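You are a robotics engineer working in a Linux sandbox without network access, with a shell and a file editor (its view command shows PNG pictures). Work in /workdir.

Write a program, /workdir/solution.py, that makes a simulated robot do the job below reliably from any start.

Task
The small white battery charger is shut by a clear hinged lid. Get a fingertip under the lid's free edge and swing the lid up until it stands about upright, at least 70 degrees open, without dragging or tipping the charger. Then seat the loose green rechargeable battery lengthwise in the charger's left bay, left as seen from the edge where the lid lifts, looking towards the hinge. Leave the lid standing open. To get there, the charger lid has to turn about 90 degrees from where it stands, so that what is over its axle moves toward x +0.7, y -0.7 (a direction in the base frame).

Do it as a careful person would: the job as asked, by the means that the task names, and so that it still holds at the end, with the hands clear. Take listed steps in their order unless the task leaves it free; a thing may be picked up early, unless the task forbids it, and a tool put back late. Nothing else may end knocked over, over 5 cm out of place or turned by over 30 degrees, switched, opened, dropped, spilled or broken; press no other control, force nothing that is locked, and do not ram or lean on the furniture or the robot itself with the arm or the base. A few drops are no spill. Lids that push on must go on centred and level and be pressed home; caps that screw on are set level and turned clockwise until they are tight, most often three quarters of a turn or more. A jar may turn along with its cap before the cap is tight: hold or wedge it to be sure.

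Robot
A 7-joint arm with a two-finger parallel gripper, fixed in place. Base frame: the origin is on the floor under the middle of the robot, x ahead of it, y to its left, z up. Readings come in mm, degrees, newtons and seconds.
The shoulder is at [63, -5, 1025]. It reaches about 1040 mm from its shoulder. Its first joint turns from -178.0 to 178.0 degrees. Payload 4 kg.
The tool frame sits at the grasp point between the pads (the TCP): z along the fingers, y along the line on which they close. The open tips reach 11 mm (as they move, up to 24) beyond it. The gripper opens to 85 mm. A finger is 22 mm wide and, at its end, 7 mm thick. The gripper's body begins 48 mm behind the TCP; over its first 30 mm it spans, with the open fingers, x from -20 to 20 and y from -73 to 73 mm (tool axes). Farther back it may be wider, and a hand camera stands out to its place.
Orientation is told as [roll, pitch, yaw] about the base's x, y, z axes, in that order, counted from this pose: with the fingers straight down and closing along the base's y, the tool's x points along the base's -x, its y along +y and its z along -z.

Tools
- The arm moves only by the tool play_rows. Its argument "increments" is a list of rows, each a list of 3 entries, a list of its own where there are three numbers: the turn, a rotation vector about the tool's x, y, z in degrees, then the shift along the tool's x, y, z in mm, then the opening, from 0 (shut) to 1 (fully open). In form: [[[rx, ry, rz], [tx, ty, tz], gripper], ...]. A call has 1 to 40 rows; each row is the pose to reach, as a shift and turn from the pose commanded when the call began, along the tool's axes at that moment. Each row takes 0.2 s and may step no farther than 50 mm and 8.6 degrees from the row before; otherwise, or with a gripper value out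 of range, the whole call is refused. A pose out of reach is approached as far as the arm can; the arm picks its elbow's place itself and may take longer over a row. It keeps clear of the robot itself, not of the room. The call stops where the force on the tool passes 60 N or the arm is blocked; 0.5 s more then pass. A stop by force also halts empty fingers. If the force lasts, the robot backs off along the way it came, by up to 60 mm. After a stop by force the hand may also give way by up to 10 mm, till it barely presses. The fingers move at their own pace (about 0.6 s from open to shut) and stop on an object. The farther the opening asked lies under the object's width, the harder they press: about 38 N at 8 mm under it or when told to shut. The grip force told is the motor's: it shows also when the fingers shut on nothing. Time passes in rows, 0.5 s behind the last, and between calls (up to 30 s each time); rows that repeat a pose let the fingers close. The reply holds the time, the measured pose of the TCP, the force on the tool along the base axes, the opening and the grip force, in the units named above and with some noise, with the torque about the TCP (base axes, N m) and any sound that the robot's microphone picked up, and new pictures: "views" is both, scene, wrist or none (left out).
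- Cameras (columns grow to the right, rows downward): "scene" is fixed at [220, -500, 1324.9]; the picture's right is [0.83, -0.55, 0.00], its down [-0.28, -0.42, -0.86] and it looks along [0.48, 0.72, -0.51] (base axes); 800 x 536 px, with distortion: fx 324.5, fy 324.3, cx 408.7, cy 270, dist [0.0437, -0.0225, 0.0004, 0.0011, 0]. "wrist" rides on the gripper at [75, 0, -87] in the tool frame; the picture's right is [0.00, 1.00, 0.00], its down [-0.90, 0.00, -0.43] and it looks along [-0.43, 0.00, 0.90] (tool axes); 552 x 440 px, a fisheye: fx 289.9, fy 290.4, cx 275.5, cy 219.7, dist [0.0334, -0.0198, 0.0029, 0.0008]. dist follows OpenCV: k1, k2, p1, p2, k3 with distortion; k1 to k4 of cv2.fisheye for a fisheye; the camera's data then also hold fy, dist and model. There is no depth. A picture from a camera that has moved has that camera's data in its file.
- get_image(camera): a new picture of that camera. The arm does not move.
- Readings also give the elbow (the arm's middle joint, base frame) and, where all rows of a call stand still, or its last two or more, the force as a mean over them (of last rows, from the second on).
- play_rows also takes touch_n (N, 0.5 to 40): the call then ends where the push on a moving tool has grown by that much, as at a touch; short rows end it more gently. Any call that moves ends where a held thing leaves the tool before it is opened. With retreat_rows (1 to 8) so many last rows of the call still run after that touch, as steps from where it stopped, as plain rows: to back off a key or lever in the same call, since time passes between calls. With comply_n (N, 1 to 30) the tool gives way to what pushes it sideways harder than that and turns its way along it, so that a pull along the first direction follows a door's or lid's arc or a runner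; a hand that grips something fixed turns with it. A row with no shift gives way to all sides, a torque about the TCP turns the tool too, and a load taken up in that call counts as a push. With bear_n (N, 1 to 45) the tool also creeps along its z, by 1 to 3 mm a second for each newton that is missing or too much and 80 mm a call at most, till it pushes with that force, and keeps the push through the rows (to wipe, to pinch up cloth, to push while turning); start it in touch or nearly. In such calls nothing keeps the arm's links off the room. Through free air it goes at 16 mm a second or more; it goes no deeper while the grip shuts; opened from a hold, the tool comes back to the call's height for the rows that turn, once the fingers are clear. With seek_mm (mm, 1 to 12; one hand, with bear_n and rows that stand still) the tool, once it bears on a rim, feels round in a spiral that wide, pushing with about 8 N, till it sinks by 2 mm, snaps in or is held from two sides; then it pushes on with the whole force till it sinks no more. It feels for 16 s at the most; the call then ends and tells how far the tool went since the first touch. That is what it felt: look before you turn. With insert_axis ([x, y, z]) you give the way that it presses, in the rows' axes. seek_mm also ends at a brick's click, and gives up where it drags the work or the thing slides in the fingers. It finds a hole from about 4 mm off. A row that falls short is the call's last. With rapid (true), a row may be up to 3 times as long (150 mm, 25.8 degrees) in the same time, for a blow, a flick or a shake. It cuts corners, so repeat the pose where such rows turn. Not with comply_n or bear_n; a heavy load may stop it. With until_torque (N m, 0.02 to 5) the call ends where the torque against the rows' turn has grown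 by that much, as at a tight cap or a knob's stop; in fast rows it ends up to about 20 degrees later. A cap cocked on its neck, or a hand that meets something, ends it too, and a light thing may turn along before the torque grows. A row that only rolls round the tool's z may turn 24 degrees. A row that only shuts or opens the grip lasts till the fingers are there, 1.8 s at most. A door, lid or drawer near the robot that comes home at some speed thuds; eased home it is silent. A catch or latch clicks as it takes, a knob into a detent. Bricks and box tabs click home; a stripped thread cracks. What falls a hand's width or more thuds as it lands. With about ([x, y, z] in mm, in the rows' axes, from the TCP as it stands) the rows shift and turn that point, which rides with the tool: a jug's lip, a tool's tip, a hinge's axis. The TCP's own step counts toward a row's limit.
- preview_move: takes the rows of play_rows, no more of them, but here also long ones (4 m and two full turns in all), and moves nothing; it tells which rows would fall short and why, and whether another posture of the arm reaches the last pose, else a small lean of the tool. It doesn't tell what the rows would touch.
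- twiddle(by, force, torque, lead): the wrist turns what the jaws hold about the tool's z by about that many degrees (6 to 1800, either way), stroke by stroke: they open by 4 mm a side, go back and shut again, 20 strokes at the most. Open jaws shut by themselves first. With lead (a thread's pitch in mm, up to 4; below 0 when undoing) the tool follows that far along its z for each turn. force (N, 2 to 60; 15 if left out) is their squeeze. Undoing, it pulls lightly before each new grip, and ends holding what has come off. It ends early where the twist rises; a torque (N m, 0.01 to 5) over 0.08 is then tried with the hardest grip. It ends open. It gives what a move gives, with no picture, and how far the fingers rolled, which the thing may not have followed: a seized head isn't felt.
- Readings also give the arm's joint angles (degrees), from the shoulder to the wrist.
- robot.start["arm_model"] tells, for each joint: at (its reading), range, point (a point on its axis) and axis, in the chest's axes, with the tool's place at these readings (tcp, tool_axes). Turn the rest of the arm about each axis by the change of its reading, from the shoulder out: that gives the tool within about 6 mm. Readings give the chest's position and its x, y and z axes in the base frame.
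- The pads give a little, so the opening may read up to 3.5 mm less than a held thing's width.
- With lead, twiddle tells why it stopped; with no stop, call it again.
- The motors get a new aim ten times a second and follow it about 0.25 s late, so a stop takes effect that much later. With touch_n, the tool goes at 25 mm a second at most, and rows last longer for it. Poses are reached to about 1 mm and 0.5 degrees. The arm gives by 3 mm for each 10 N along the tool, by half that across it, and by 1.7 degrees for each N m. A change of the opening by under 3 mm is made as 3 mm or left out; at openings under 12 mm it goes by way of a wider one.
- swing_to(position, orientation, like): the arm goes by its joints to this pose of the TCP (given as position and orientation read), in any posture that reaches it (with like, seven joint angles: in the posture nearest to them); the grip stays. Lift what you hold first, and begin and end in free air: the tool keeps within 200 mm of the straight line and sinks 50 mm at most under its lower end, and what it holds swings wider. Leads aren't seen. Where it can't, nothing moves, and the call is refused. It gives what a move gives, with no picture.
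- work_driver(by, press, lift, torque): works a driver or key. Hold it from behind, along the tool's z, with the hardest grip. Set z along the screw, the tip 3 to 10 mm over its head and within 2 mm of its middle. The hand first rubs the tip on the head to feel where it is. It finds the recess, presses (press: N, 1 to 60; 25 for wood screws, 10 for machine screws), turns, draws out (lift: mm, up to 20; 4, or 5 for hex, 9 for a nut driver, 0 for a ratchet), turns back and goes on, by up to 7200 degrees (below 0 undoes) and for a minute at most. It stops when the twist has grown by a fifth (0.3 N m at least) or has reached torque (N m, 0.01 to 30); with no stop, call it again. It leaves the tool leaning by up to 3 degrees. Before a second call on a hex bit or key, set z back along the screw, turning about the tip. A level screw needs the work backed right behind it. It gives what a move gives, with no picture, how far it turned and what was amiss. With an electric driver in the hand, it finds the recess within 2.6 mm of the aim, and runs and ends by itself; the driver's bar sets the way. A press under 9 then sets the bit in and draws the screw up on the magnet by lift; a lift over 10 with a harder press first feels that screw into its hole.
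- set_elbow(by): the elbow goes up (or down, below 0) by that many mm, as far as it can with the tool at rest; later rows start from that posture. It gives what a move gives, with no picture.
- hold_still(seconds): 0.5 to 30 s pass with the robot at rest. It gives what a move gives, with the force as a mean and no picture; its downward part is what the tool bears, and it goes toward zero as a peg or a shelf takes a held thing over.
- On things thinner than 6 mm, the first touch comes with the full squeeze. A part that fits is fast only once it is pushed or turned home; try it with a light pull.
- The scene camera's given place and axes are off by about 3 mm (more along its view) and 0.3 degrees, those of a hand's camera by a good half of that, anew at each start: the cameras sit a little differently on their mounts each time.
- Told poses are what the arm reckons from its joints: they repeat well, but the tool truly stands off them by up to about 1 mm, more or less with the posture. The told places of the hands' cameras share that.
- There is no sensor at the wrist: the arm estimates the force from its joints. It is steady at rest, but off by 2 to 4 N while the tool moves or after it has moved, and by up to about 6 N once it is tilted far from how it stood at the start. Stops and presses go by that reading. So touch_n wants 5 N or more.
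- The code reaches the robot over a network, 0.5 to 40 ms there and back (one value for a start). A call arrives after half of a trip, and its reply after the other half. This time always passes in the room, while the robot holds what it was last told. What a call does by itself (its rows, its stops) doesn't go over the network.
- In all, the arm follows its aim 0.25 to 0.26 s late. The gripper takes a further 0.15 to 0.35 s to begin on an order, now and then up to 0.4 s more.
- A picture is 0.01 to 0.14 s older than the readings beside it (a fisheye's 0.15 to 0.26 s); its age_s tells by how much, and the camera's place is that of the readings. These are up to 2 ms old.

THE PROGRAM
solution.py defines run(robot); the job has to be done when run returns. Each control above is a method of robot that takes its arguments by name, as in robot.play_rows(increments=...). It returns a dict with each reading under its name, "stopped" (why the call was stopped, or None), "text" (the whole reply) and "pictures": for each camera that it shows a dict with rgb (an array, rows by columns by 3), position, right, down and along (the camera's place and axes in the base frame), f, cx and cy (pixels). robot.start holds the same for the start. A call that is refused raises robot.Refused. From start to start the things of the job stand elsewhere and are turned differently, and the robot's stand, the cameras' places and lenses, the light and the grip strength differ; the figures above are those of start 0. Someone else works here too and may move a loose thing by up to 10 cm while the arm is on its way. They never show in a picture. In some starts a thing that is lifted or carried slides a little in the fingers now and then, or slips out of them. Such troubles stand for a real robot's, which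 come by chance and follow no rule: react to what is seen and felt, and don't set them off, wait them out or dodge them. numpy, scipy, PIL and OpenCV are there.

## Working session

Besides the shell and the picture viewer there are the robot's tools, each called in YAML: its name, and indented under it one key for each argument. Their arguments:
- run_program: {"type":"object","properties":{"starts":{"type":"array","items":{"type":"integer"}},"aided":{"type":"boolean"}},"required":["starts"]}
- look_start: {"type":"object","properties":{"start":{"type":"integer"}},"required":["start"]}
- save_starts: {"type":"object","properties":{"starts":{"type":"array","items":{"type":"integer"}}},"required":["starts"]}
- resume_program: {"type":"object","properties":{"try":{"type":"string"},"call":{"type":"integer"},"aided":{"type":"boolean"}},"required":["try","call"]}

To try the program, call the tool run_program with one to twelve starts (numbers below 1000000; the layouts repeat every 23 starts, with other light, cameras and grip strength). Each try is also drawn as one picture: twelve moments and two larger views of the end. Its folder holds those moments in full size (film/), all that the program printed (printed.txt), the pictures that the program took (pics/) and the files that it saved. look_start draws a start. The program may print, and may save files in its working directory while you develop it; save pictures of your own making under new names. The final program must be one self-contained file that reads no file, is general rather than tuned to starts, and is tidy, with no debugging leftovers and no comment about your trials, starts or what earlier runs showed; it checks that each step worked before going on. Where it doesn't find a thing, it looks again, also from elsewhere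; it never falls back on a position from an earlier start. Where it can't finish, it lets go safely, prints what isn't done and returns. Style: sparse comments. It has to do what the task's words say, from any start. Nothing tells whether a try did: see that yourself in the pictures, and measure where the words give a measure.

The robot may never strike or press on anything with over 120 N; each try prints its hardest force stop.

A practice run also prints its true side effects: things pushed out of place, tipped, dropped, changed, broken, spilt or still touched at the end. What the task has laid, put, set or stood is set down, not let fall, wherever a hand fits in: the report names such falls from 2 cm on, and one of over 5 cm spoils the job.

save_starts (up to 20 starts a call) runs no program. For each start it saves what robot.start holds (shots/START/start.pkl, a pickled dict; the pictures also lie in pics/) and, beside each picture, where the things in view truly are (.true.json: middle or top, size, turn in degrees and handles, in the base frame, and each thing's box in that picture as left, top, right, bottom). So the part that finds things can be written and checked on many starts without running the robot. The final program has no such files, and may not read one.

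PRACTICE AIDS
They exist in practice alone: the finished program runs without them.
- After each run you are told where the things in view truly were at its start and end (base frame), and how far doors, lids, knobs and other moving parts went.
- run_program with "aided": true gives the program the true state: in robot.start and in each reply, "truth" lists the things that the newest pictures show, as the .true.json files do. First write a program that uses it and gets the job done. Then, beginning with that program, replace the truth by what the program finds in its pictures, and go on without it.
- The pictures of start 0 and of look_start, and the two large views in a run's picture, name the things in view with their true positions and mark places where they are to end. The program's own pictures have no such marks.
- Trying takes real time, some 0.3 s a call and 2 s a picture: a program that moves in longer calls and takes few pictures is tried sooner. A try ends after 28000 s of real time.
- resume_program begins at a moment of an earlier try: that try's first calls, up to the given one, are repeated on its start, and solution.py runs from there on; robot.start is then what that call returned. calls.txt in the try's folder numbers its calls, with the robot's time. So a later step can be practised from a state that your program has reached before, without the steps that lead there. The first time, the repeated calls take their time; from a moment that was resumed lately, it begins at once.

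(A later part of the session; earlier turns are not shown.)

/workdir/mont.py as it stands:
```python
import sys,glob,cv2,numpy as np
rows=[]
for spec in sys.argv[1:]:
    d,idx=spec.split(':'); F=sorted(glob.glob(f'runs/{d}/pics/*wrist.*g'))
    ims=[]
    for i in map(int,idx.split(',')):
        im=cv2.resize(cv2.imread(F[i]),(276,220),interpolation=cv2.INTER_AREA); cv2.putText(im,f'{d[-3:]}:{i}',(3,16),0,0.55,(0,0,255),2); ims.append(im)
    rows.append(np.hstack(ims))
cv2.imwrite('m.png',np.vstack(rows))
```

View /workdir/m2.png

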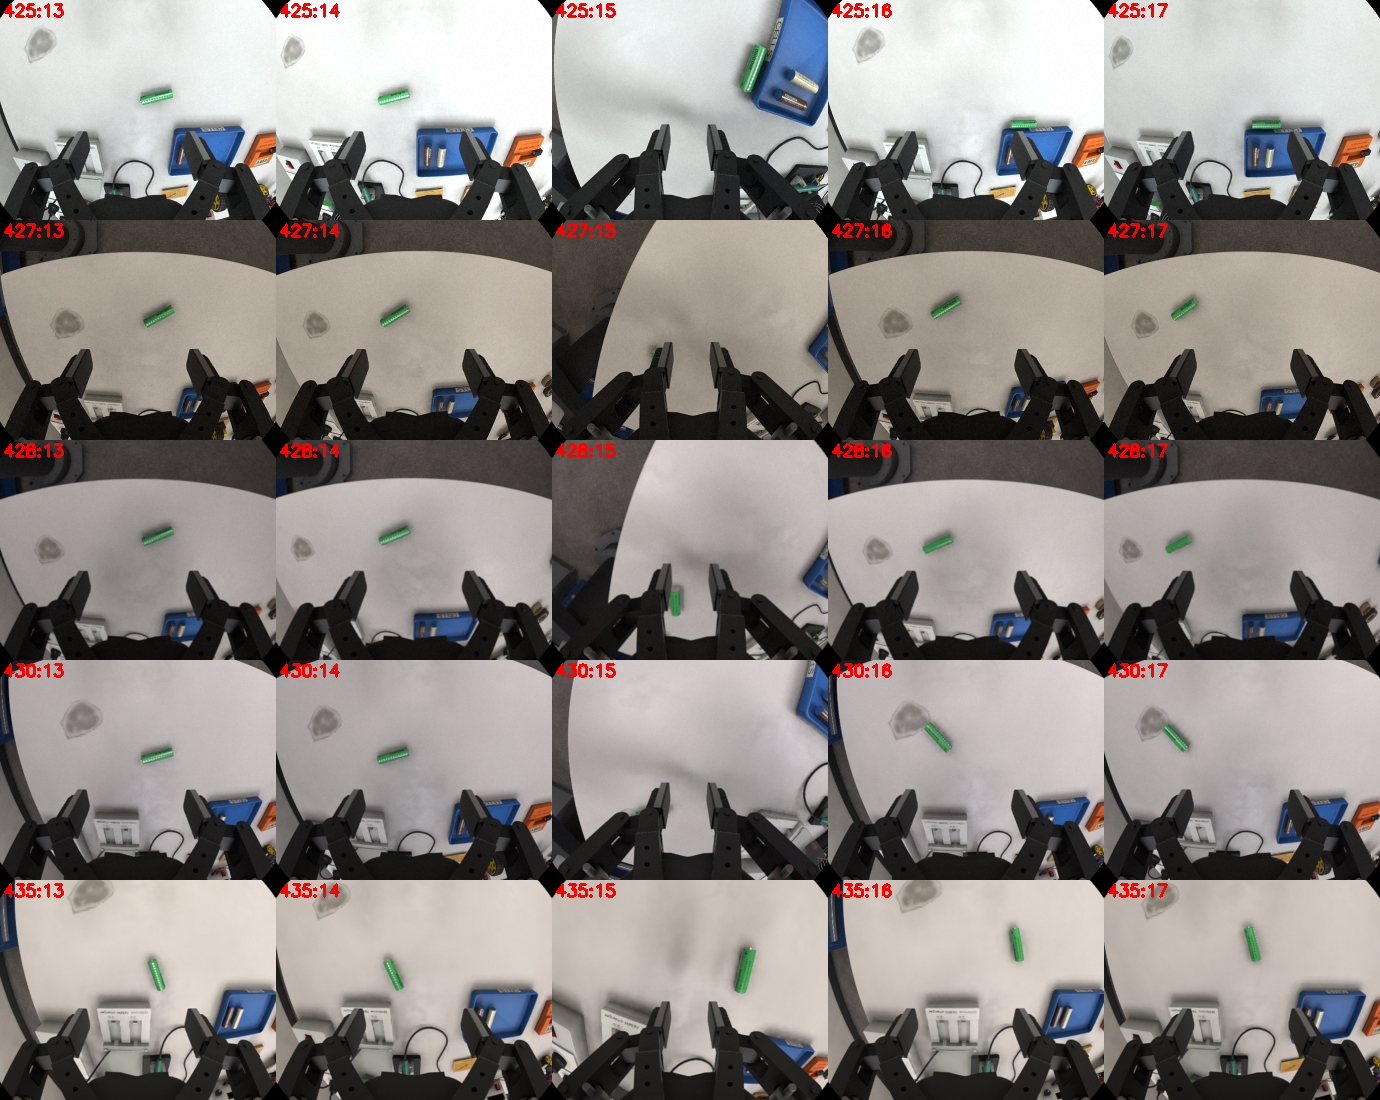

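View /workdir/m.png

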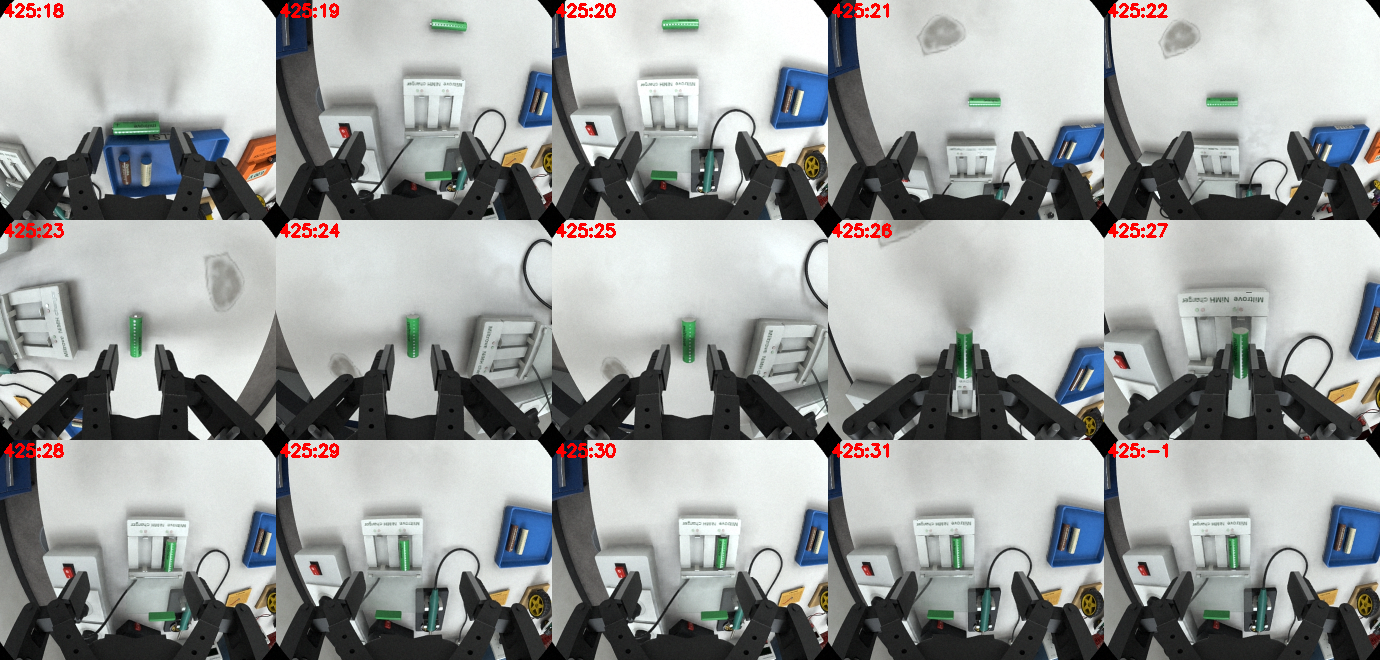

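run_program:
  starts: [436,437,438,439,440,441,442,443,444,445,446]

```text
start 436: the program ran to its end; ended at 166 s after 84 calls; force stops 0; side effects: none; picture: runs/032_start436/film.png
truly, at the start (base frame, mm): charger lid middle [615.0, -127.0, 772.0], turned to -0.0 degrees (shut 0.0, open 105.0); rechargeable battery middle [457.0, 110.0, 747.0], turned -151.0 degrees; first charger bay top [628.0, -114.0, 754.0], turned -135.0 degrees; battery charger middle [612.0, -124.0, 754.0], turned -135.0 degrees; long socket rail switch middle [535.0, -238.0, 784.0], turned to 12.0 degrees (shut -12.0, open 12.0); charger cord middle [623.0, -245.0, 793.0]; charger plug middle [588.0, -291.0, 791.0], turned -135.0 degrees; soldering iron middle [771.0, -190.0, 776.0], turned -45.0 degrees; alkaline battery middle [743.0, 29.0, 751.0], turned -45.0 degrees; iron cord middle [784.0, -112.0, 748.0]; alkaline battery middle [766.0, 44.0, 751.0], turned -45.0 degrees; iron rest middle [772.0, -192.0, 761.0], turned -135.0 degrees; blue battery tray middle [781.0, 67.0, 751.0], turned -135.0 degrees; fan plug middle [653.0, -356.0, 791.0], turned -135.0 degrees; fan rotor middle [761.0, -310.0, 820.0], turned to -0.0 degrees (shut 0.0, open 360.0); fan switch middle [727.0, -283.0, 755.0], turned to -12.0 degrees (shut -12.0, open 12.0)
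truly, at the end (base frame, mm): charger lid middle [644.0, -156.0, 808.0], turned to 96.6 degrees (shut 0.0, open 105.0); rechargeable battery middle [628.0, -115.0, 761.0], turned -45.0 degrees; first charger bay top [628.0, -114.0, 754.0], turned -135.0 degrees; battery charger middle [612.0, -124.0, 754.0], turned -135.0 degrees; charger cord middle [623.0, -245.0, 793.0]; soldering iron middle [771.0, -190.0, 776.0], turned -45.0 degrees; long socket rail switch middle [535.0, -238.0, 784.0], turned to 12.0 degrees (shut -12.0, open 12.0); charger plug middle [588.0, -291.0, 791.0], turned -135.0 degrees; iron cord middle [784.0, -112.0, 748.0]; alkaline battery middle [743.0, 29.0, 751.0], turned -45.0 degrees; iron rest middle [772.0, -192.0, 761.0], turned -135.0 degrees; alkaline battery middle [766.0, 44.0, 751.0], turned -45.0 degrees; fan rotor middle [761.0, -310.0, 820.0], turned to -0.0 degrees (shut 0.0, open 360.0); fan switch middle [727.0, -283.0, 755.0], turned to -12.0 degrees (shut -12.0, open 12.0); fume fan middle [761.0, -314.0, 805.0], turned -170.0 degrees; blue battery tray middle [781.0, 67.0, 751.0], turned -135.0 degrees
truly, parts that move: charger lid turns from 0 (shut) to 105 (open) degrees: -0 at the start, -0 to 96.6 on the way, 96.6 at the end; long socket rail switch turns from -12 (shut) to 12 (open) degrees: 12 at the start, 12 to 12 on the way, 12 at the end; fan rotor turns from 0 (shut) to 360 (open) degrees: -0 at the start, -0 to -0 on the way, -0 at the end; fan switch turns from -12 (shut) to 12 (open) degrees: -12 at the start, -12 to -12 on the way, -12 at the end; test wheel turns from 0 (shut) to 360 (open) degrees: -0 at the start, -0 to -0 on the way, -0 at the end; sprung charger contact slides from 0 (shut) to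 3 (open) mm: -0 at the start, -0 to 0.1 on the way, -0 at the end
Done: the battery is seated and the lid stands 97 degrees open.

start 437: the program ran to its end; ended at 206 s after 95 calls; force stops 0; side effects: none; picture: runs/032_start437/film.png
truly, at the start (base frame, mm): charger lid middle [685.0, -127.0, 772.0], turned to -0.0 degrees (shut 0.0, open 105.0); rechargeable battery middle [701.0, 65.0, 747.0], turned 30.0 degrees; first charger bay top [699.0, -114.0, 754.0], turned -135.0 degrees; long socket rail switch middle [606.0, -238.0, 784.0], turned to 12.0 degrees (shut -12.0, open 12.0); battery charger middle [682.0, -124.0, 754.0], turned -135.0 degrees; charger cord middle [694.0, -245.0, 793.0]; charger plug middle [659.0, -291.0, 791.0], turned -135.0 degrees; alkaline battery middle [814.0, 29.0, 751.0], turned -45.0 degrees; soldering iron middle [841.0, -190.0, 776.0], turned -45.0 degrees; alkaline battery middle [837.0, 44.0, 751.0], turned -45.0 degrees; fan plug middle [724.0, -356.0, 791.0], turned -135.0 degrees
truly, at the end (base frame, mm): charger lid middle [715.0, -156.0, 808.0], turned to 97.3 degrees (shut 0.0, open 105.0); rechargeable battery middle [699.0, -114.0, 761.0], turned -45.0 degrees; first charger bay top [699.0, -114.0, 754.0], turned -135.0 degrees; battery charger middle [683.0, -124.0, 754.0], turned -135.0 degrees; charger cord middle [694.0, -245.0, 793.0]; soldering iron middle [841.0, -190.0, 776.0], turned -45.0 degrees; long socket rail switch middle [606.0, -238.0, 784.0], turned to 12.0 degrees (shut -12.0, open 12.0); charger plug middle [659.0, -291.0, 791.0], turned -135.0 degrees; iron cord middle [854.0, -112.0, 748.0]; alkaline battery middle [814.0, 29.0, 751.0], turned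 -45.0 degrees; iron rest middle [843.0, -192.0, 761.0], turned -135.0 degrees; alkaline battery middle [837.0, 44.0, 751.0], turned -45.0 degrees; fan rotor middle [831.0, -310.0, 820.0], turned to -0.0 degrees (shut 0.0, open 360.0); fan switch middle [798.0, -283.0, 755.0], turned to -12.0 degrees (shut -12.0, open 12.0); fume fan middle [832.0, -314.0, 805.0], turned -170.0 degrees; blue battery tray middle [852.0, 67.0, 751.0], turned -135.0 degrees
truly, parts that move: charger lid turns from 0 (shut) to 105 (open) degrees: -0 at the start, -0 to 97.3 on the way, 97.3 at the end; long socket rail switch turns from -12 (shut) to 12 (open) degrees: 12 at the start, 12 to 12 on the way, 12 at the end; fan switch turns from -12 (shut) to 12 (open) degrees: -12 at the start, -12 to -12 on the way, -12 at the end; fan rotor turns from 0 (shut) to 360 (open) degrees: -0 at the start, -0 to -0 on the way, -0 at the end; test wheel turns from 0 (shut) to 360 (open) degrees: -0 at the start, -0 to -0 on the way, -0 at the end; sprung charger contact slides from 0 (shut) to 3 (open) mm: -0 at the start, -0 to 1.2 on the way, -0 at the end; tester plunger slides from 0 (shut) to 8 (open) mm: -0 at the start, -0 to -0 on the way, -0 at the end
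The battery was not picked up; looking for it again.
Done: the battery is seated and the lid stands 98 degrees open.

start 438: the program ran to its end; ended at 160 s after 82 calls; force stops 0; side effects: none; picture: runs/032_start438/film.png
truly, at the start (base frame, mm): charger lid middle [721.0, -91.0, 772.0], turned to -0.0 degrees (shut 0.0, open 105.0); rechargeable battery middle [588.0, 96.0, 747.0], turned -29.0 degrees; first charger bay top [734.0, -79.0, 754.0], turned -135.0 degrees; long socket rail switch middle [641.0, -203.0, 784.0], turned to 12.0 degrees (shut -12.0, open 12.0); charger plug middle [694.0, -256.0, 791.0], turned -135.0 degrees
truly, at the end (base frame, mm): charger lid middle [751.0, -122.0, 808.0], turned to 96.0 degrees (shut 0.0, open 105.0); rechargeable battery middle [736.0, -81.0, 761.0], turned -46.0 degrees; first charger bay top [736.0, -80.0, 754.0], turned -136.0 degrees; battery charger middle [719.0, -90.0, 754.0], turned -136.0 degrees; charger cord middle [729.0, -211.0, 793.0]; soldering iron middle [877.0, -155.0, 776.0], turned -45.0 degrees; long socket rail switch middle [641.0, -203.0, 784.0], turned to 12.0 degrees (shut -12.0, open 12.0); charger plug middle [694.0, -256.0, 791.0], turned -135.0 degrees; iron cord middle [890.0, -76.0, 748.0]; alkaline battery middle [849.0, 65.0, 751.0], turned -45.0 degrees; iron rest middle [878.0, -156.0, 761.0], turned -135.0 degrees; alkaline battery middle [873.0, 79.0, 751.0], turned -45.0 degrees; fan rotor middle [867.0, -275.0, 820.0], turned to -0.0 degrees (shut 0.0, open 360.0); fan switch middle [833.0, -248.0, 755.0], turned to -12.0 degrees (shut -12.0, open 12.0); fume fan middle [867.0, -278.0, 805.0], turned -170.0 degrees; blue battery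 tray middle [887.0, 103.0, 751.0], turned -135.0 degrees
truly, parts that move: charger lid turns from 0 (shut) to 105 (open) degrees: -0 at the start, -0 to 96 on the way, 96 at the end; long socket rail switch turns from -12 (shut) to 12 (open) degrees: 12 at the start, 12 to 12 on the way, 12 at the end; fan switch turns from -12 (shut) to 12 (open) degrees: -12 at the start, -12 to -12 on the way, -12 at the end; fan rotor turns from 0 (shut) to 360 (open) degrees: -0 at the start, -0 to -0 on the way, -0 at the end; sprung charger contact slides from 0 (shut) to 3 (open) mm: -0 at the start, -0 to 1.2 on the way, -0 at the end; test wheel turns from 0 (shut) to 360 (open) degrees: -0 at the start, -0 to -0 on the way, -0 at the end
Done: the battery is seated and the lid stands 96 degrees open.

start 439: the program ran to its end; ended at 165 s after 82 calls; force stops 0; side effects: none; picture: runs/032_start439/film.png
truly, at the start (base frame, mm): charger lid middle [721.0, -91.0, 772.0], turned to -0.0 degrees (shut 0.0, open 105.0); rechargeable battery middle [737.0, 45.0, 747.0], turned 43.0 degrees; first charger bay top [734.0, -79.0, 754.0], turned -135.0 degrees; battery charger middle [718.0, -88.0, 754.0], turned -135.0 degrees; long socket rail switch middle [641.0, -203.0, 784.0], turned to 12.0 degrees (shut -12.0, open 12.0); charger cord middle [729.0, -210.0, 793.0]; alkaline battery middle [849.0, 65.0, 751.0], turned -45.0 degrees; charger plug middle [694.0, -256.0, 791.0], turned -135.0 degrees; alkaline battery middle [873.0, 79.0, 751.0], turned -45.0 degrees; blue battery tray middle [887.0, 103.0, 751.0], turned -135.0 degrees; soldering iron middle [877.0, -155.0, 776.0], turned -45.0 degrees
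truly, at the end (base frame, mm): charger lid middle [750.0, -121.0, 808.0], turned to 96.7 degrees (shut 0.0, open 105.0); rechargeable battery middle [733.0, -80.0, 761.0], turned -45.0 degrees; first charger bay top [734.0, -79.0, 754.0], turned -135.0 degrees; battery charger middle [718.0, -88.0, 754.0], turned -135.0 degrees; charger cord middle [729.0, -210.0, 793.0]; soldering iron middle [877.0, -155.0, 776.0], turned -45.0 degrees; long socket rail switch middle [641.0, -203.0, 784.0], turned to 12.0 degrees (shut -12.0, open 12.0); charger plug middle [694.0, -256.0, 791.0], turned -135.0 degrees; iron cord middle [890.0, -76.0, 748.0]; alkaline battery middle [849.0, 65.0, 751.0], turned -45.0 degrees; iron rest middle [878.0, -156.0, 761.0], turned -135.0 degrees; alkaline battery middle [873.0, 79.0, 751.0], turned -45.0 degrees; fan rotor middle [867.0, -275.0, 820.0], turned to -0.0 degrees (shut 0.0, open 360.0); fan switch middle [833.0, -248.0, 755.0], turned to -12.0 degrees (shut -12.0, open 12.0); fume fan middle [867.0, -278.0, 805.0], turned -170.0 degrees; blue battery tray middle [887.0, 103.0, 751.0], turned -135.0 degrees
truly, parts that move: charger lid turns from 0 (shut) to 105 (open) degrees: -0 at the start, -0 to 96.7 on the way, 96.7 at the end; long socket rail switch turns from -12 (shut) to 12 (open) degrees: 12 at the start, 12 to 12 on the way, 12 at the end; fan switch turns from -12 (shut) to 12 (open) degrees: -12 at the start, -12 to -12 on the way, -12 at the end; fan rotor turns from 0 (shut) to 360 (open) degrees: -0 at the start, -0 to -0 on the way, -0 at the end; sprung charger contact slides from 0 (shut) to 3 (open) mm: -0 at the start, -0 to 1.2 on the way, -0 at the end; test wheel turns from 0 (shut) to 360 (open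) degrees: -0 at the start, -0 to -0 on the way, -0 at the end
Done: the battery is seated and the lid stands 96 degrees open.

start 440: the program ran to its end; ended at 345 s after 193 calls; force stops 0; side effects: none; picture: runs/032_start440/film.png
truly, at the start (base frame, mm): charger lid middle [615.0, -127.0, 772.0], turned to -0.0 degrees (shut 0.0, open 105.0); rechargeable battery middle [602.0, 38.0, 747.0], turned 142.0 degrees; first charger bay top [628.0, -114.0, 754.0], turned -135.0 degrees
truly, at the end (base frame, mm): charger lid middle [645.0, -157.0, 808.0], turned to 96.5 degrees (shut 0.0, open 105.0); rechargeable battery middle [629.0, -116.0, 761.0], turned -45.0 degrees; first charger bay top [629.0, -115.0, 754.0], turned -135.0 degrees; battery charger middle [613.0, -124.0, 754.0], turned -135.0 degrees; charger cord middle [623.0, -246.0, 793.0]; soldering iron middle [771.0, -190.0, 776.0], turned -45.0 degrees; long socket rail switch middle [535.0, -238.0, 784.0], turned to 12.0 degrees (shut -12.0, open 12.0); charger plug middle [588.0, -291.0, 791.0], turned -135.0 degrees; iron cord middle [784.0, -112.0, 748.0]; alkaline battery middle [743.0, 29.0, 751.0], turned -45.0 degrees; iron rest middle [772.0, -192.0, 761.0], turned -135.0 degrees; alkaline battery middle [766.0, 44.0, 751.0], turned -45.0 degrees; fan rotor middle [761.0, -310.0, 820.0], turned to -0.0 degrees (shut 0.0, open 360.0); fan switch middle [727.0, -283.0, 755.0], turned to -12.0 degrees (shut -12.0, open 12.0); fume fan middle [761.0, -314.0, 805.0], turned -170.0 degrees; blue battery tray middle [781.0, 67.0, 751.0], turned -135.0 degrees
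truly, parts that move: charger lid turns from 0 (shut) to 105 (open) degrees: -0 at the start, -0 to 96.5 on the way, 96.5 at the end; long socket rail switch turns from -12 (shut) to 12 (open) degrees: 12 at the start, 12 to 12 on the way, 12 at the end; test wheel turns from 0 (shut) to 360 (open) degrees: -0 at the start, -0 to -0 on the way, -0 at the end; fan rotor turns from 0 (shut) to 360 (open) degrees: -0 at the start, -0 to -0 on the way, -0 at the end; fan switch turns from -12 (shut) to 12 (open) degrees: -12 at the start, -12 to -12 on the way, -12 at the end; sprung charger contact slides from 0 (shut) to 3 (open) mm: -0 at the start, -0 to 1.2 on the way, -0 at the end
The battery slipped out of the fingers.
Done: the battery is seated and the lid stands 96 degrees open.

start 441: the program ran to its end; ended at 149 s after 81 calls; force stops 0; side effects: none; picture: runs/032_start441/film.png
truly, at the start (base frame, mm): charger lid middle [650.0, -162.0, 772.0], turned to -0.0 degrees (shut 0.0, open 105.0); rechargeable battery middle [518.0, 5.0, 747.0], turned -49.0 degrees; first charger bay top [663.0, -150.0, 754.0], turned -135.0 degrees; battery charger middle [647.0, -159.0, 754.0], turned -135.0 degrees; long socket rail switch middle [570.0, -273.0, 784.0], turned to 12.0 degrees (shut -12.0, open 12.0)
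truly, at the end (base frame, mm): charger lid middle [680.0, -191.0, 808.0], turned to 95.4 degrees (shut 0.0, open 105.0); rechargeable battery middle [665.0, -150.0, 761.0], turned -45.0 degrees; first charger bay top [665.0, -150.0, 754.0], turned -135.0 degrees; battery charger middle [648.0, -160.0, 754.0], turned -135.0 degrees; charger cord middle [659.0, -281.0, 793.0]; soldering iron middle [806.0, -226.0, 776.0], turned -45.0 degrees; long socket rail switch middle [570.0, -273.0, 784.0], turned to 12.0 degrees (shut -12.0, open 12.0); charger plug middle [624.0, -327.0, 791.0], turned -135.0 degrees; iron cord middle [819.0, -147.0, 748.0]; alkaline battery middle [779.0, -6.0, 751.0], turned -45.0 degrees; iron rest middle [807.0, -227.0, 761.0], turned -135.0 degrees; alkaline battery middle [802.0, 9.0, 751.0], turned -45.0 degrees; fan rotor middle [796.0, -345.0, 820.0], turned to -0.0 degrees (shut 0.0, open 360.0); fan switch middle [763.0, -319.0, 755.0], turned to -12.0 degrees (shut -12.0, open 12.0); fume fan middle [796.0, -349.0, 805.0], turned -170.0 degrees; blue battery tray middle [817.0, 32.0, 751.0], turned -135.0 degrees
truly, parts that move: charger lid turns from 0 (shut) to 105 (open) degrees: -0 at the start, -0 to 95.4 on the way, 95.4 at the end; long socket rail switch turns from -12 (shut) to 12 (open) degrees: 12 at the start, 12 to 12 on the way, 12 at the end; test wheel turns from 0 (shut) to 360 (open) degrees: -0 at the start, -0 to -0 on the way, -0 at the end; fan switch turns from -12 (shut) to 12 (open) degrees: -12 at the start, -12 to -12 on the way, -12 at the end; fan rotor turns from 0 (shut) to 360 (open) degrees: -0 at the start, -0 to -0 on the way, -0 at the end; sprung charger contact slides from 0 (shut) to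 3 (open) mm: -0 at the start, -0 to 1.2 on the way, -0 at the end
Done: the battery is seated and the lid stands 95 degrees open.

start 442: the program ran to its end; ended at 167 s after 91 calls; force stops 0; side effects: none; picture: runs/032_start442/film.png
truly, at the start (base frame, mm): charger lid middle [685.0, -127.0, 772.0], turned to -0.0 degrees (shut 0.0, open 105.0); rechargeable battery middle [701.0, 4.0, 747.0], turned -105.0 degrees; first charger bay top [699.0, -114.0, 754.0], turned -135.0 degrees
truly, at the end (base frame, mm): charger lid middle [716.0, -157.0, 808.0], turned to 96.9 degrees (shut 0.0, open 105.0); rechargeable battery middle [700.0, -116.0, 761.0], turned -45.0 degrees; first charger bay top [700.0, -115.0, 754.0], turned -135.0 degrees; battery charger middle [684.0, -124.0, 754.0], turned -135.0 degrees; charger cord middle [694.0, -246.0, 793.0]; soldering iron middle [841.0, -190.0, 776.0], turned -45.0 degrees; long socket rail switch middle [606.0, -238.0, 784.0], turned to 12.0 degrees (shut -12.0, open 12.0); charger plug middle [659.0, -291.0, 791.0], turned -135.0 degrees; iron cord middle [854.0, -112.0, 748.0]; alkaline battery middle [814.0, 29.0, 751.0], turned -45.0 degrees; iron rest middle [843.0, -192.0, 761.0], turned -135.0 degrees; alkaline battery middle [837.0, 44.0, 751.0], turned -45.0 degrees; fan rotor middle [831.0, -310.0, 820.0], turned to -0.0 degrees (shut 0.0, open 360.0); fan switch middle [798.0, -283.0, 755.0], turned to -12.0 degrees (shut -12.0, open 12.0); fume fan middle [832.0, -314.0, 805.0], turned -170.0 degrees; blue battery tray middle [852.0, 67.0, 751.0], turned -135.0 degrees
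truly, parts that move: charger lid turns from 0 (shut) to 105 (open) degrees: -0 at the start, -0 to 96.9 on the way, 96.9 at the end; long socket rail switch turns from -12 (shut) to 12 (open) degrees: 12 at the start, 12 to 12 on the way, 12 at the end; fan switch turns from -12 (shut) to 12 (open) degrees: -12 at the start, -12 to -12 on the way, -12 at the end; fan rotor turns from 0 (shut) to 360 (open) degrees: -0 at the start, -0 to -0 on the way, -0 at the end; test wheel turns from 0 (shut) to 360 (open) degrees: -0 at the start, -0 to -0 on the way, -0 at the end; sprung charger contact slides from 0 (shut) to 3 (open) mm: -0 at the start, -0 to 1.2 on the way, -0 at the end
The battery was not picked up; looking for it again.
Done: the battery is seated and the lid stands 97 degrees open.

start 443: the program ran to its end; ended at 175 s after 84 calls; force stops 0; side effects: none; picture: runs/032_start443/film.png
truly, at the start (base frame, mm): charger lid middle [685.0, -127.0, 772.0], turned to -0.0 degrees (shut 0.0, open 105.0); rechargeable battery middle [564.0, 59.0, 747.0], turned 28.0 degrees; first charger bay top [699.0, -114.0, 754.0], turned -135.0 degrees; long socket rail switch middle [606.0, -238.0, 784.0], turned to 12.0 degrees (shut -12.0, open 12.0); charger plug middle [659.0, -291.0, 791.0], turned -135.0 degrees; charger cord middle [694.0, -245.0, 793.0]; fan plug middle [724.0, -356.0, 791.0], turned -135.0 degrees; battery charger middle [682.0, -124.0, 754.0], turned -135.0 degrees; fan cord middle [774.0, -357.0, 811.0]; fan rotor middle [831.0, -310.0, 820.0], turned to -0.0 degrees (shut 0.0, open 360.0); station plug middle [789.0, -421.0, 791.0], turned -135.0 degrees; fan switch middle [798.0, -283.0, 755.0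], turned to -12.0 degrees (shut -12.0, open 12.0); fume fan middle [832.0, -314.0, 805.0], turned -170.0 degrees; soldering iron middle [841.0, -191.0, 776.0], turned -45.0 degrees
truly, at the end (base frame, mm): charger lid middle [715.0, -156.0, 808.0], turned to 97.1 degrees (shut 0.0, open 105.0); rechargeable battery middle [699.0, -114.0, 761.0], turned -45.0 degrees; first charger bay top [699.0, -115.0, 754.0], turned -135.0 degrees; battery charger middle [682.0, -124.0, 754.0], turned -135.0 degrees; charger cord middle [694.0, -245.0, 793.0]; soldering iron middle [841.0, -191.0, 776.0], turned -45.0 degrees; long socket rail switch middle [606.0, -238.0, 784.0], turned to 12.0 degrees (shut -12.0, open 12.0); charger plug middle [659.0, -291.0, 791.0], turned -135.0 degrees; iron cord middle [854.0, -112.0, 748.0]; alkaline battery middle [814.0, 29.0, 751.0], turned -45.0 degrees; iron rest middle [843.0, -192.0, 761.0], turned -135.0 degrees; alkaline battery middle [837.0, 44.0, 751.0], turned -45.0 degrees; fan rotor middle [831.0, -310.0, 820.0], turned to -0.0 degrees (shut 0.0, open 360.0); fan switch middle [798.0, -283.0, 755.0], turned to -12.0 degrees (shut -12.0, open 12.0); fume fan middle [832.0, -314.0, 805.0], turned -170.0 degrees; blue battery tray middle [852.0, 67.0, 751.0], turned -135.0 degrees
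truly, parts that move: charger lid turns from 0 (shut) to 105 (open) degrees: -0 at the start, -0 to 97.1 on the way, 97.1 at the end; long socket rail switch turns from -12 (shut) to 12 (open) degrees: 12 at the start, 12 to 12 on the way, 12 at the end; fan rotor turns from 0 (shut) to 360 (open) degrees: -0 at the start, -0 to -0 on the way, -0 at the end; fan switch turns from -12 (shut) to 12 (open) degrees: -12 at the start, -12 to -12 on the way, -12 at the end; test wheel turns from 0 (shut) to 360 (open) degrees: -0 at the start, -0 to -0 on the way, -0 at the end; sprung charger contact slides from 0 (shut) to 3 (open) mm: -0 at the start, -0 to 1.2 on the way, -0 at the end
Done: the battery is seated and the lid stands 97 degrees open.

start 444: the program ran to its end; ended at 148 s after 79 calls; force stops 0; side effects: none; picture: runs/032_start444/film.png
truly, at the start (base frame, mm): charger lid middle [685.0, -127.0, 772.0], turned to -0.0 degrees (shut 0.0, open 105.0); rechargeable battery middle [583.0, 57.0, 747.0], turned 64.0 degrees; first charger bay top [699.0, -114.0, 754.0], turned -135.0 degrees
truly, at the end (base frame, mm): charger lid middle [715.0, -156.0, 808.0], turned to 96.6 degrees (shut 0.0, open 105.0); rechargeable battery middle [698.0, -115.0, 761.0], turned -45.0 degrees; first charger bay top [699.0, -115.0, 754.0], turned -135.0 degrees; battery charger middle [683.0, -124.0, 754.0], turned -135.0 degrees; charger cord middle [694.0, -245.0, 793.0]; soldering iron middle [841.0, -190.0, 776.0], turned -45.0 degrees; long socket rail switch middle [606.0, -238.0, 784.0], turned to 12.0 degrees (shut -12.0, open 12.0); charger plug middle [659.0, -291.0, 791.0], turned -135.0 degrees; iron cord middle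 [854.0, -112.0, 748.0]; alkaline battery middle [814.0, 29.0, 751.0], turned -45.0 degrees; iron rest middle [843.0, -192.0, 761.0], turned -135.0 degrees; alkaline battery middle [837.0, 44.0, 751.0], turned -45.0 degrees; fan rotor middle [831.0, -310.0, 820.0], turned to -0.0 degrees (shut 0.0, open 360.0); fan switch middle [798.0, -283.0, 755.0], turned to -12.0 degrees (shut -12.0, open 12.0); fume fan middle [832.0, -314.0, 805.0], turned -170.0 degrees; blue battery tray middle [852.0, 67.0, 751.0], turned -135.0 degrees
truly, parts that move: charger lid turns from 0 (shut) to 105 (open) degrees: -0 at the start, -0 to 96.6 on the way, 96.6 at the end; long socket rail switch turns from -12 (shut) to 12 (open) degrees: 12 at the start, 12 to 12 on the way, 12 at the end; fan switch turns from -12 (shut) to 12 (open) degrees: -12 at the start, -12 to -12 on the way, -12 at the end; fan rotor turns from 0 (shut) to 360 (open) degrees: -0 at the start, -0 to -0 on the way, -0 at the end; test wheel turns from 0 (shut) to 360 (open) degrees: -0 at the start, -0 to -0 on the way, -0 at the end; sprung charger contact slides from 0 (shut) to 3 (open) mm: -0 at the start, -0 to 1.2 on the way, -0 at the end
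Done: the battery is seated and the lid stands 97 degrees open.

start 445: the program ran to its end; ended at 164 s after 81 calls; force stops 0; side effects: none; picture: runs/032_start445/film.png
truly, at the start (base frame, mm): charger lid middle [650.0, -162.0, 772.0], turned to -0.0 degrees (shut 0.0, open 105.0); rechargeable battery middle [512.0, 50.0, 747.0], turned -111.0 degrees; first charger bay top [663.0, -150.0, 754.0], turned -135.0 degrees; long socket rail switch middle [570.0, -273.0, 784.0], turned to 12.0 degrees (shut -12.0, open 12.0); charger plug middle [624.0, -327.0, 791.0], turned -135.0 degrees; charger cord middle [658.0, -280.0, 793.0]; fan plug middle [689.0, -392.0, 791.0], turned -135.0 degrees; battery charger middle [647.0, -159.0, 754.0], turned -135.0 degrees
truly, at the end (base frame, mm): charger lid middle [679.0, -191.0, 808.0], turned to 96.5 degrees (shut 0.0, open 105.0); rechargeable battery middle [663.0, -150.0, 761.0], turned -45.0 degrees; first charger bay top [664.0, -150.0, 754.0], turned -135.0 degrees; battery charger middle [647.0, -159.0, 754.0], turned -135.0 degrees; charger cord middle [658.0, -281.0, 793.0]; soldering iron middle [806.0, -226.0, 776.0], turned -45.0 degrees; long socket rail switch middle [570.0, -273.0, 784.0], turned to 12.0 degrees (shut -12.0, open 12.0); charger plug middle [624.0, -327.0, 791.0], turned -135.0 degrees; iron cord middle [819.0, -147.0, 748.0]; alkaline battery middle [779.0, -6.0, 751.0], turned -45.0 degrees; iron rest middle [807.0, -227.0, 761.0], turned -135.0 degrees; alkaline battery middle [802.0, 9.0, 751.0], turned -45.0 degrees; fan rotor middle [796.0, -345.0, 820.0], turned to -0.0 degrees (shut 0.0, open 360.0); fan switch middle [763.0, -319.0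, 755.0], turned to -12.0 degrees (shut -12.0, open 12.0); fume fan middle [796.0, -349.0, 805.0], turned -170.0 degrees; blue battery tray middle [817.0, 32.0, 751.0], turned -135.0 degrees
truly, parts that move: charger lid turns from 0 (shut) to 105 (open) degrees: -0 at the start, -0 to 96.5 on the way, 96.5 at the end; long socket rail switch turns from -12 (shut) to 12 (open) degrees: 12 at the start, 12 to 12 on the way, 12 at the end; test wheel turns from 0 (shut) to 360 (open) degrees: -0 at the start, -0 to -0 on the way, -0 at the end; fan rotor turns from 0 (shut) to 360 (open) degrees: -0 at the start, -0 to -0 on the way, -0 at the end; fan switch turns from -12 (shut) to 12 (open) degrees: -12 at the start, -12 to -12 on the way, -12 at the end; sprung charger contact slides from 0 (shut) to 3 (open) mm: -0 at the start, -0 to 1.1 on the way, -0 at the end
Done: the battery is seated and the lid stands 96 degrees open.

start 446: the program ran to its end; ended at 221 s after 117 calls; force stops 0; side effects: none; picture: runs/032_start446/film.png
truly, at the start (base frame, mm): charger lid middle [721.0, -91.0, 772.0], turned to -0.0 degrees (shut 0.0, open 105.0); rechargeable battery middle [699.0, 21.0, 747.0], turned -126.0 degrees; first charger bay top [734.0, -79.0, 754.0], turned -135.0 degrees; long socket rail switch middle [641.0, -203.0, 784.0], turned to 12.0 degrees (shut -12.0, open 12.0); charger plug middle [694.0, -256.0, 791.0], turned -135.0 degrees; charger cord middle [729.0, -210.0, 793.0]; battery charger middle [718.0, -88.0, 754.0], turned -135.0 degrees; fan plug middle [759.0, -321.0, 791.0], turned -135.0 degrees; fan cord middle [809.0, -321.0, 811.0]; fan rotor middle [867.0, -275.0, 820.0], turned to -0.0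 degrees (shut 0.0, open 360.0); fan switch middle [833.0, -248.0, 755.0], turned to -12.0 degrees (shut -12.0, open 12.0); soldering iron middle [877.0, -155.0, 776.0], turned -45.0 degrees; fume fan middle [867.0, -278.0, 805.0], turned -170.0 degrees; station plug middle [825.0, -386.0, 791.0], turned -135.0 degrees
truly, at the end (base frame, mm): charger lid middle [750.0, -121.0, 808.0], turned to 96.7 degrees (shut 0.0, open 105.0); rechargeable battery middle [733.0, -81.0, 761.0], turned -45.0 degrees; first charger bay top [734.0, -79.0, 754.0], turned -135.0 degrees; battery charger middle [718.0, -88.0, 754.0], turned -135.0 degrees; charger cord middle [729.0, -210.0, 793.0]; soldering iron middle [877.0, -155.0, 776.0], turned -45.0 degrees; long socket rail switch middle [641.0, -203.0, 784.0], turned to 12.0 degrees (shut -12.0, open 12.0); charger plug middle [694.0, -256.0, 791.0], turned -135.0 degrees; iron cord middle [890.0, -76.0, 748.0]; alkaline battery middle [849.0, 65.0, 751.0], turned -45.0 degrees; iron rest middle [878.0, -156.0, 761.0], turned -135.0 degrees; alkaline battery middle [873.0, 79.0, 751.0], turned -45.0 degrees; fan rotor middle [867.0, -275.0, 820.0], turned to -0.0 degrees (shut 0.0, open 360.0); fan switch middle [833.0, -248.0, 755.0], turned to -12.0 degrees (shut -12.0, open 12.0); fume fan middle [867.0, -278.0, 805.0], turned -170.0 degrees; blue battery tray middle [887.0, 103.0, 751.0], turned -135.0 degrees
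truly, parts that move: charger lid turns from 0 (shut) to 105 (open) degrees: -0 at the start, -0 to 96.7 on the way, 96.7 at the end; long socket rail switch turns from -12 (shut) to 12 (open) degrees: 12 at the start, 12 to 12 on the way, 12 at the end; fan rotor turns from 0 (shut) to 360 (open) degrees: -0 at the start, -0 to -0 on the way, -0 at the end; fan switch turns from -12 (shut) to 12 (open) degrees: -12 at the start, -12 to -12 on the way, -12 at the end; sprung charger contact slides from 0 (shut) to 3 (open) mm: -0 at the start, -0 to 1.2 on the way, -0 at the end; test wheel turns from 0 (shut) to 360 (open) degrees: -0 at the start, -0 to -0 on the way, -0 at the end
The battery was not picked up; looking for it again.
The battery slipped out of the fingers.
Done: the battery is seated and the lid stands 98 degrees open.
```

```bash
cd /workdir && ls runs/032_start440/pics/*wrist.png | wc -l; ls runs/032_start446/pics/*wrist.png | wc -l; python3 mont.py 032_start440:15,16,17,18,19 032_start440:20,21,22,23,24 032_start440:25,26,27,28,29 032_start440:30,31,32,33,34 032_start440:35,36,37,38,39 && cp m.png m2.png && python3 mont.py 032_start440:40,41,42,43,44 032_start440:45,46,47,48,49 032_start440:50,51,52,53,-1 032_start446:14,15,17,21,23 032_start437:14,15,17,19,-1 032_start442:14,15,17,19,-1
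```

```text
49
34Traceback (most recent call last):
  File "/workdir/mont.py", line 7, in <module>
    im=cv2.resize(cv2.imread(F[i]),(276,220),interpolation=cv2.INTER_AREA); cv2.putText(im,f'{d[-3:]}:{i}',(3,16),0,0.55,(0,0,255),2); ims.append(im)
                             ~^^^
IndexError: list index out of range
```

View /workdir/m2.png

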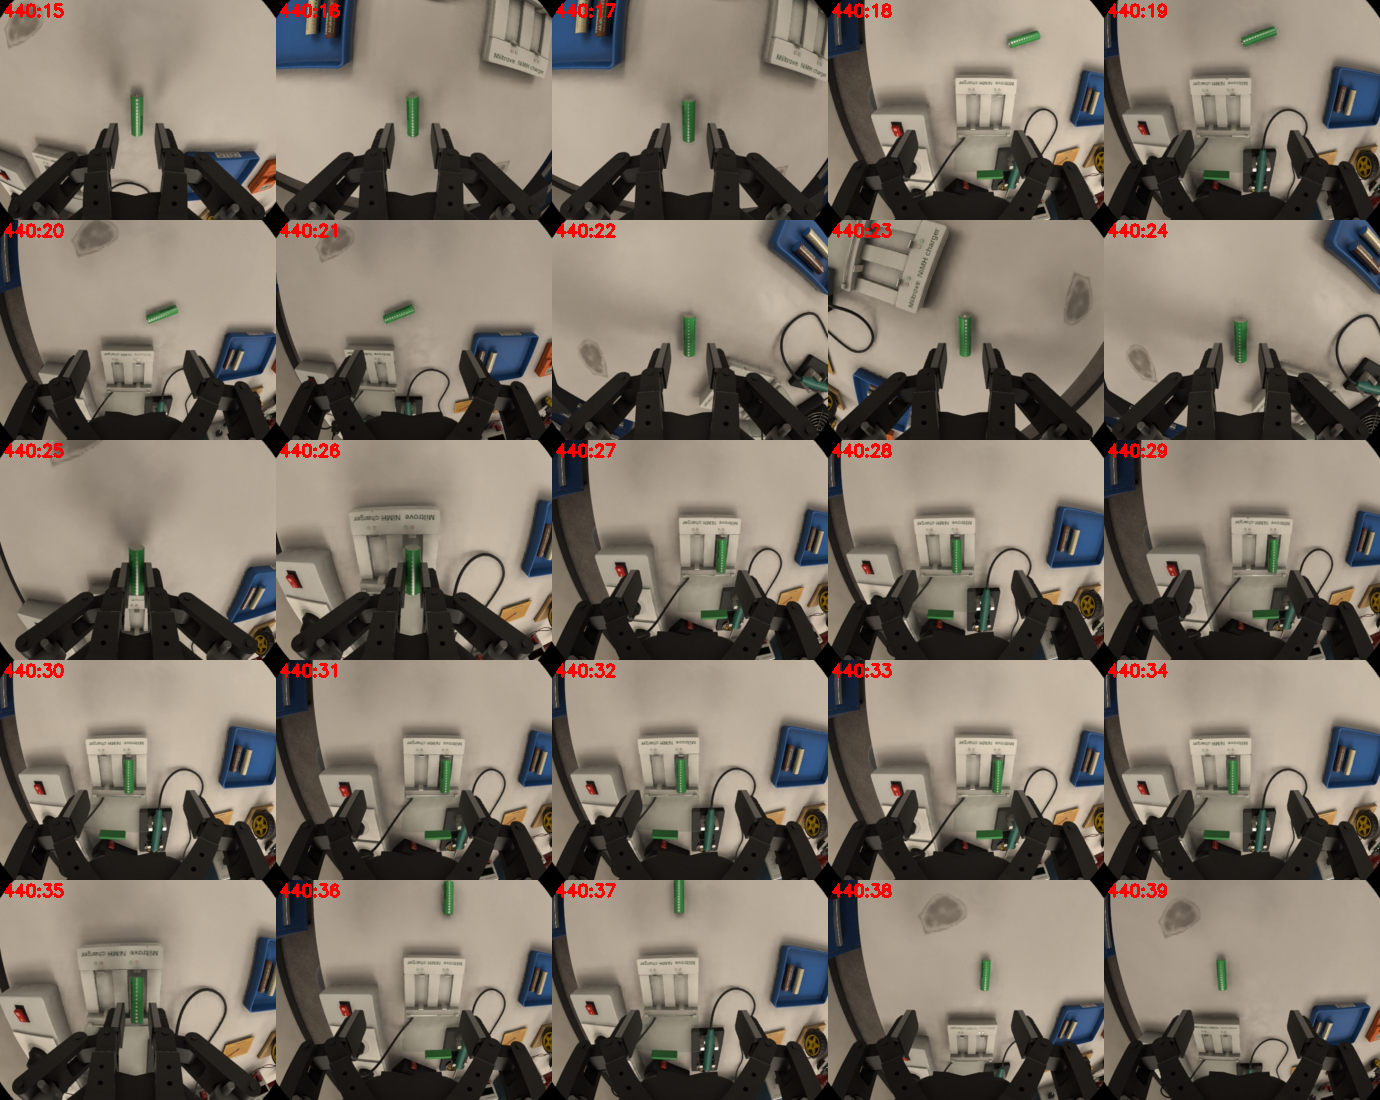

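View /workdir/m.png

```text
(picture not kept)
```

```bash
cd /workdir && cat core.py devtail.py > solution.py && python3 mont.py 032_start446:14,15,17,21,23 032_start437:14,15,17,19,-1 032_start442:14,15,17,19,-1
```

```text
(no output)
```

run_program:
  starts: [440]
  aided: true

```text
start 440: the program ran to its end; ended at 190 s after 107 calls; force stops 0; side effects: none; picture: runs/033_start440/film.png
truly, at the start (base frame, mm): charger lid middle [615.0, -127.0, 772.0], turned to -0.0 degrees (shut 0.0, open 105.0); rechargeable battery middle [602.0, 38.0, 747.0], turned 142.0 degrees; first charger bay top [628.0, -114.0, 754.0], turned -135.0 degrees
truly, at the end (base frame, mm): charger lid middle [644.0, -156.0, 808.0], turned to 96.9 degrees (shut 0.0, open 105.0); rechargeable battery middle [629.0, -114.0, 761.0], turned -45.0 degrees; first charger bay top [628.0, -115.0, 754.0], turned -135.0 degrees; battery charger middle [612.0, -124.0, 754.0], turned -135.0 degrees; charger cord middle [623.0, -245.0, 793.0]; soldering iron middle [771.0, -190.0, 776.0], turned -45.0 degrees; long socket rail switch middle [535.0, -238.0, 784.0], turned to 12.0 degrees (shut -12.0, open 12.0); charger plug middle [588.0, -291.0, 791.0], turned -135.0 degrees; iron cord middle [784.0, -112.0, 748.0]; alkaline battery middle [743.0, 29.0, 751.0], turned -45.0 degrees; iron rest middle [772.0, -192.0, 761.0], turned -135.0 degrees; alkaline battery middle [766.0, 44.0, 751.0], turned -45.0 degrees; fan rotor middle [761.0, -310.0, 820.0], turned to -0.0 degrees (shut 0.0, open 360.0); fan switch middle [727.0, -283.0, 755.0], turned to -12.0 degrees (shut -12.0, open 12.0); fume fan middle [761.0, -314.0, 805.0], turned -170.0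 degrees; blue battery tray middle [781.0, 67.0, 751.0], turned -135.0 degrees
truly, parts that move: charger lid turns from 0 (shut) to 105 (open) degrees: -0 at the start, -0 to 96.9 on the way, 96.9 at the end; long socket rail switch turns from -12 (shut) to 12 (open) degrees: 12 at the start, 12 to 12 on the way, 12 at the end; test wheel turns from 0 (shut) to 360 (open) degrees: -0 at the start, -0 to -0 on the way, -0 at the end; fan rotor turns from 0 (shut) to 360 (open) degrees: -0 at the start, -0 to -0 on the way, -0 at the end; fan switch turns from -12 (shut) to 12 (open) degrees: -12 at the start, -12 to -12 on the way, -12 at the end; sprung charger contact slides from 0 (shut) to 3 (open) mm: -0 at the start, -0 to 1.2 on the way, -0 at the end
The battery slipped out of the fingers.
Done: the battery is seated and the lid stands 97 degrees open.
```

```bash
cd /workdir && cp core.py solution.py && d=$(ls -d runs/033_*) && grep -n "insert\|press\|=> pick" $d/log.txt | cut -c1-220 | head -50
```

```text
71:   => pick True
73:97 insert.carry.travel [-92.3  21.4  57.7] y-52.6 w0.0 F [0.0, -0.9, 2.5] stopped in row 24: the held thing left the tool; the commanded pose is now the measured one  
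75:   => insert False
111:   => pick True
113:147 insert.carry.travel [-90.2  18.2  56.9] y-45.3 w13.9 F [0.1, -1.4, 1.8]   
115:148 insert.look.wait [-90.2  18.2  56.9] y-45.3 w13.9 F [0.1, -1.4, 1.9]   PIC25 lid 96.8 piv [641.0, -153.0] bat [-89.8  19.1  38. ] yaw -45.0 tilt 4
118:151 insert.carry.travel [ 5.  17.6 62.4] y-45.2 w13.9 F [-1.8, 0.2, -0.5]   
120:152 insert.look.wait [ 4.9 17.6 62.5] y-45.2 w13.9 F [-1.9, 0.2, -0.5]   PIC26 lid 96.8 piv [641.0, -153.0] bat [ 5.6 17.  44. ] yaw -45.0 tilt 4
123:153 load_battery.insert.move [ 5.5 17.9 57.8] y-45.2 w13.9 F [-1.8, 0.2, 1.7]   
124:156 load_battery.insert.move [ 4.9 18.1 47.5] y-45.2 w13.9 F [-1.0, 2.8, 3.5]   
126:159 insert.release.move [ 5.6 18.3 61.6] y-45.2 w22.8 F [-1.2, -1.0, 2.6]   
127:   => insert True
138:170 press.open_to.wait [-14.9  29.9 124.9] y-45.2 w0.0 F [-2.0, 1.3, 2.5]   
139:172 load_battery.press.move [ 5.1 17.9 66.2] y-45.2 w0.0 F [-0.3, 0.4, 1.3]   
140:176 load_battery.press.move [ 4.9 18.9 51.6] y-45.2 w0.0 F [0.1, 0.9, 2.5] stopped in row 16: the force on the tool changed by as much as was asked; the commanded pose now lies on the row's line, as far along as the 
141:178 load_battery.press.move [ 5.7 18.9 65.4] y-45.2 w0.0 F [-0.7, -0.5, 1.9]   
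142:180 press.open_to.wait [ 5.7 18.9 65.4] y-45.2 w13.9 F [-0.7, -0.5, 1.9]   
143:   => press True
```

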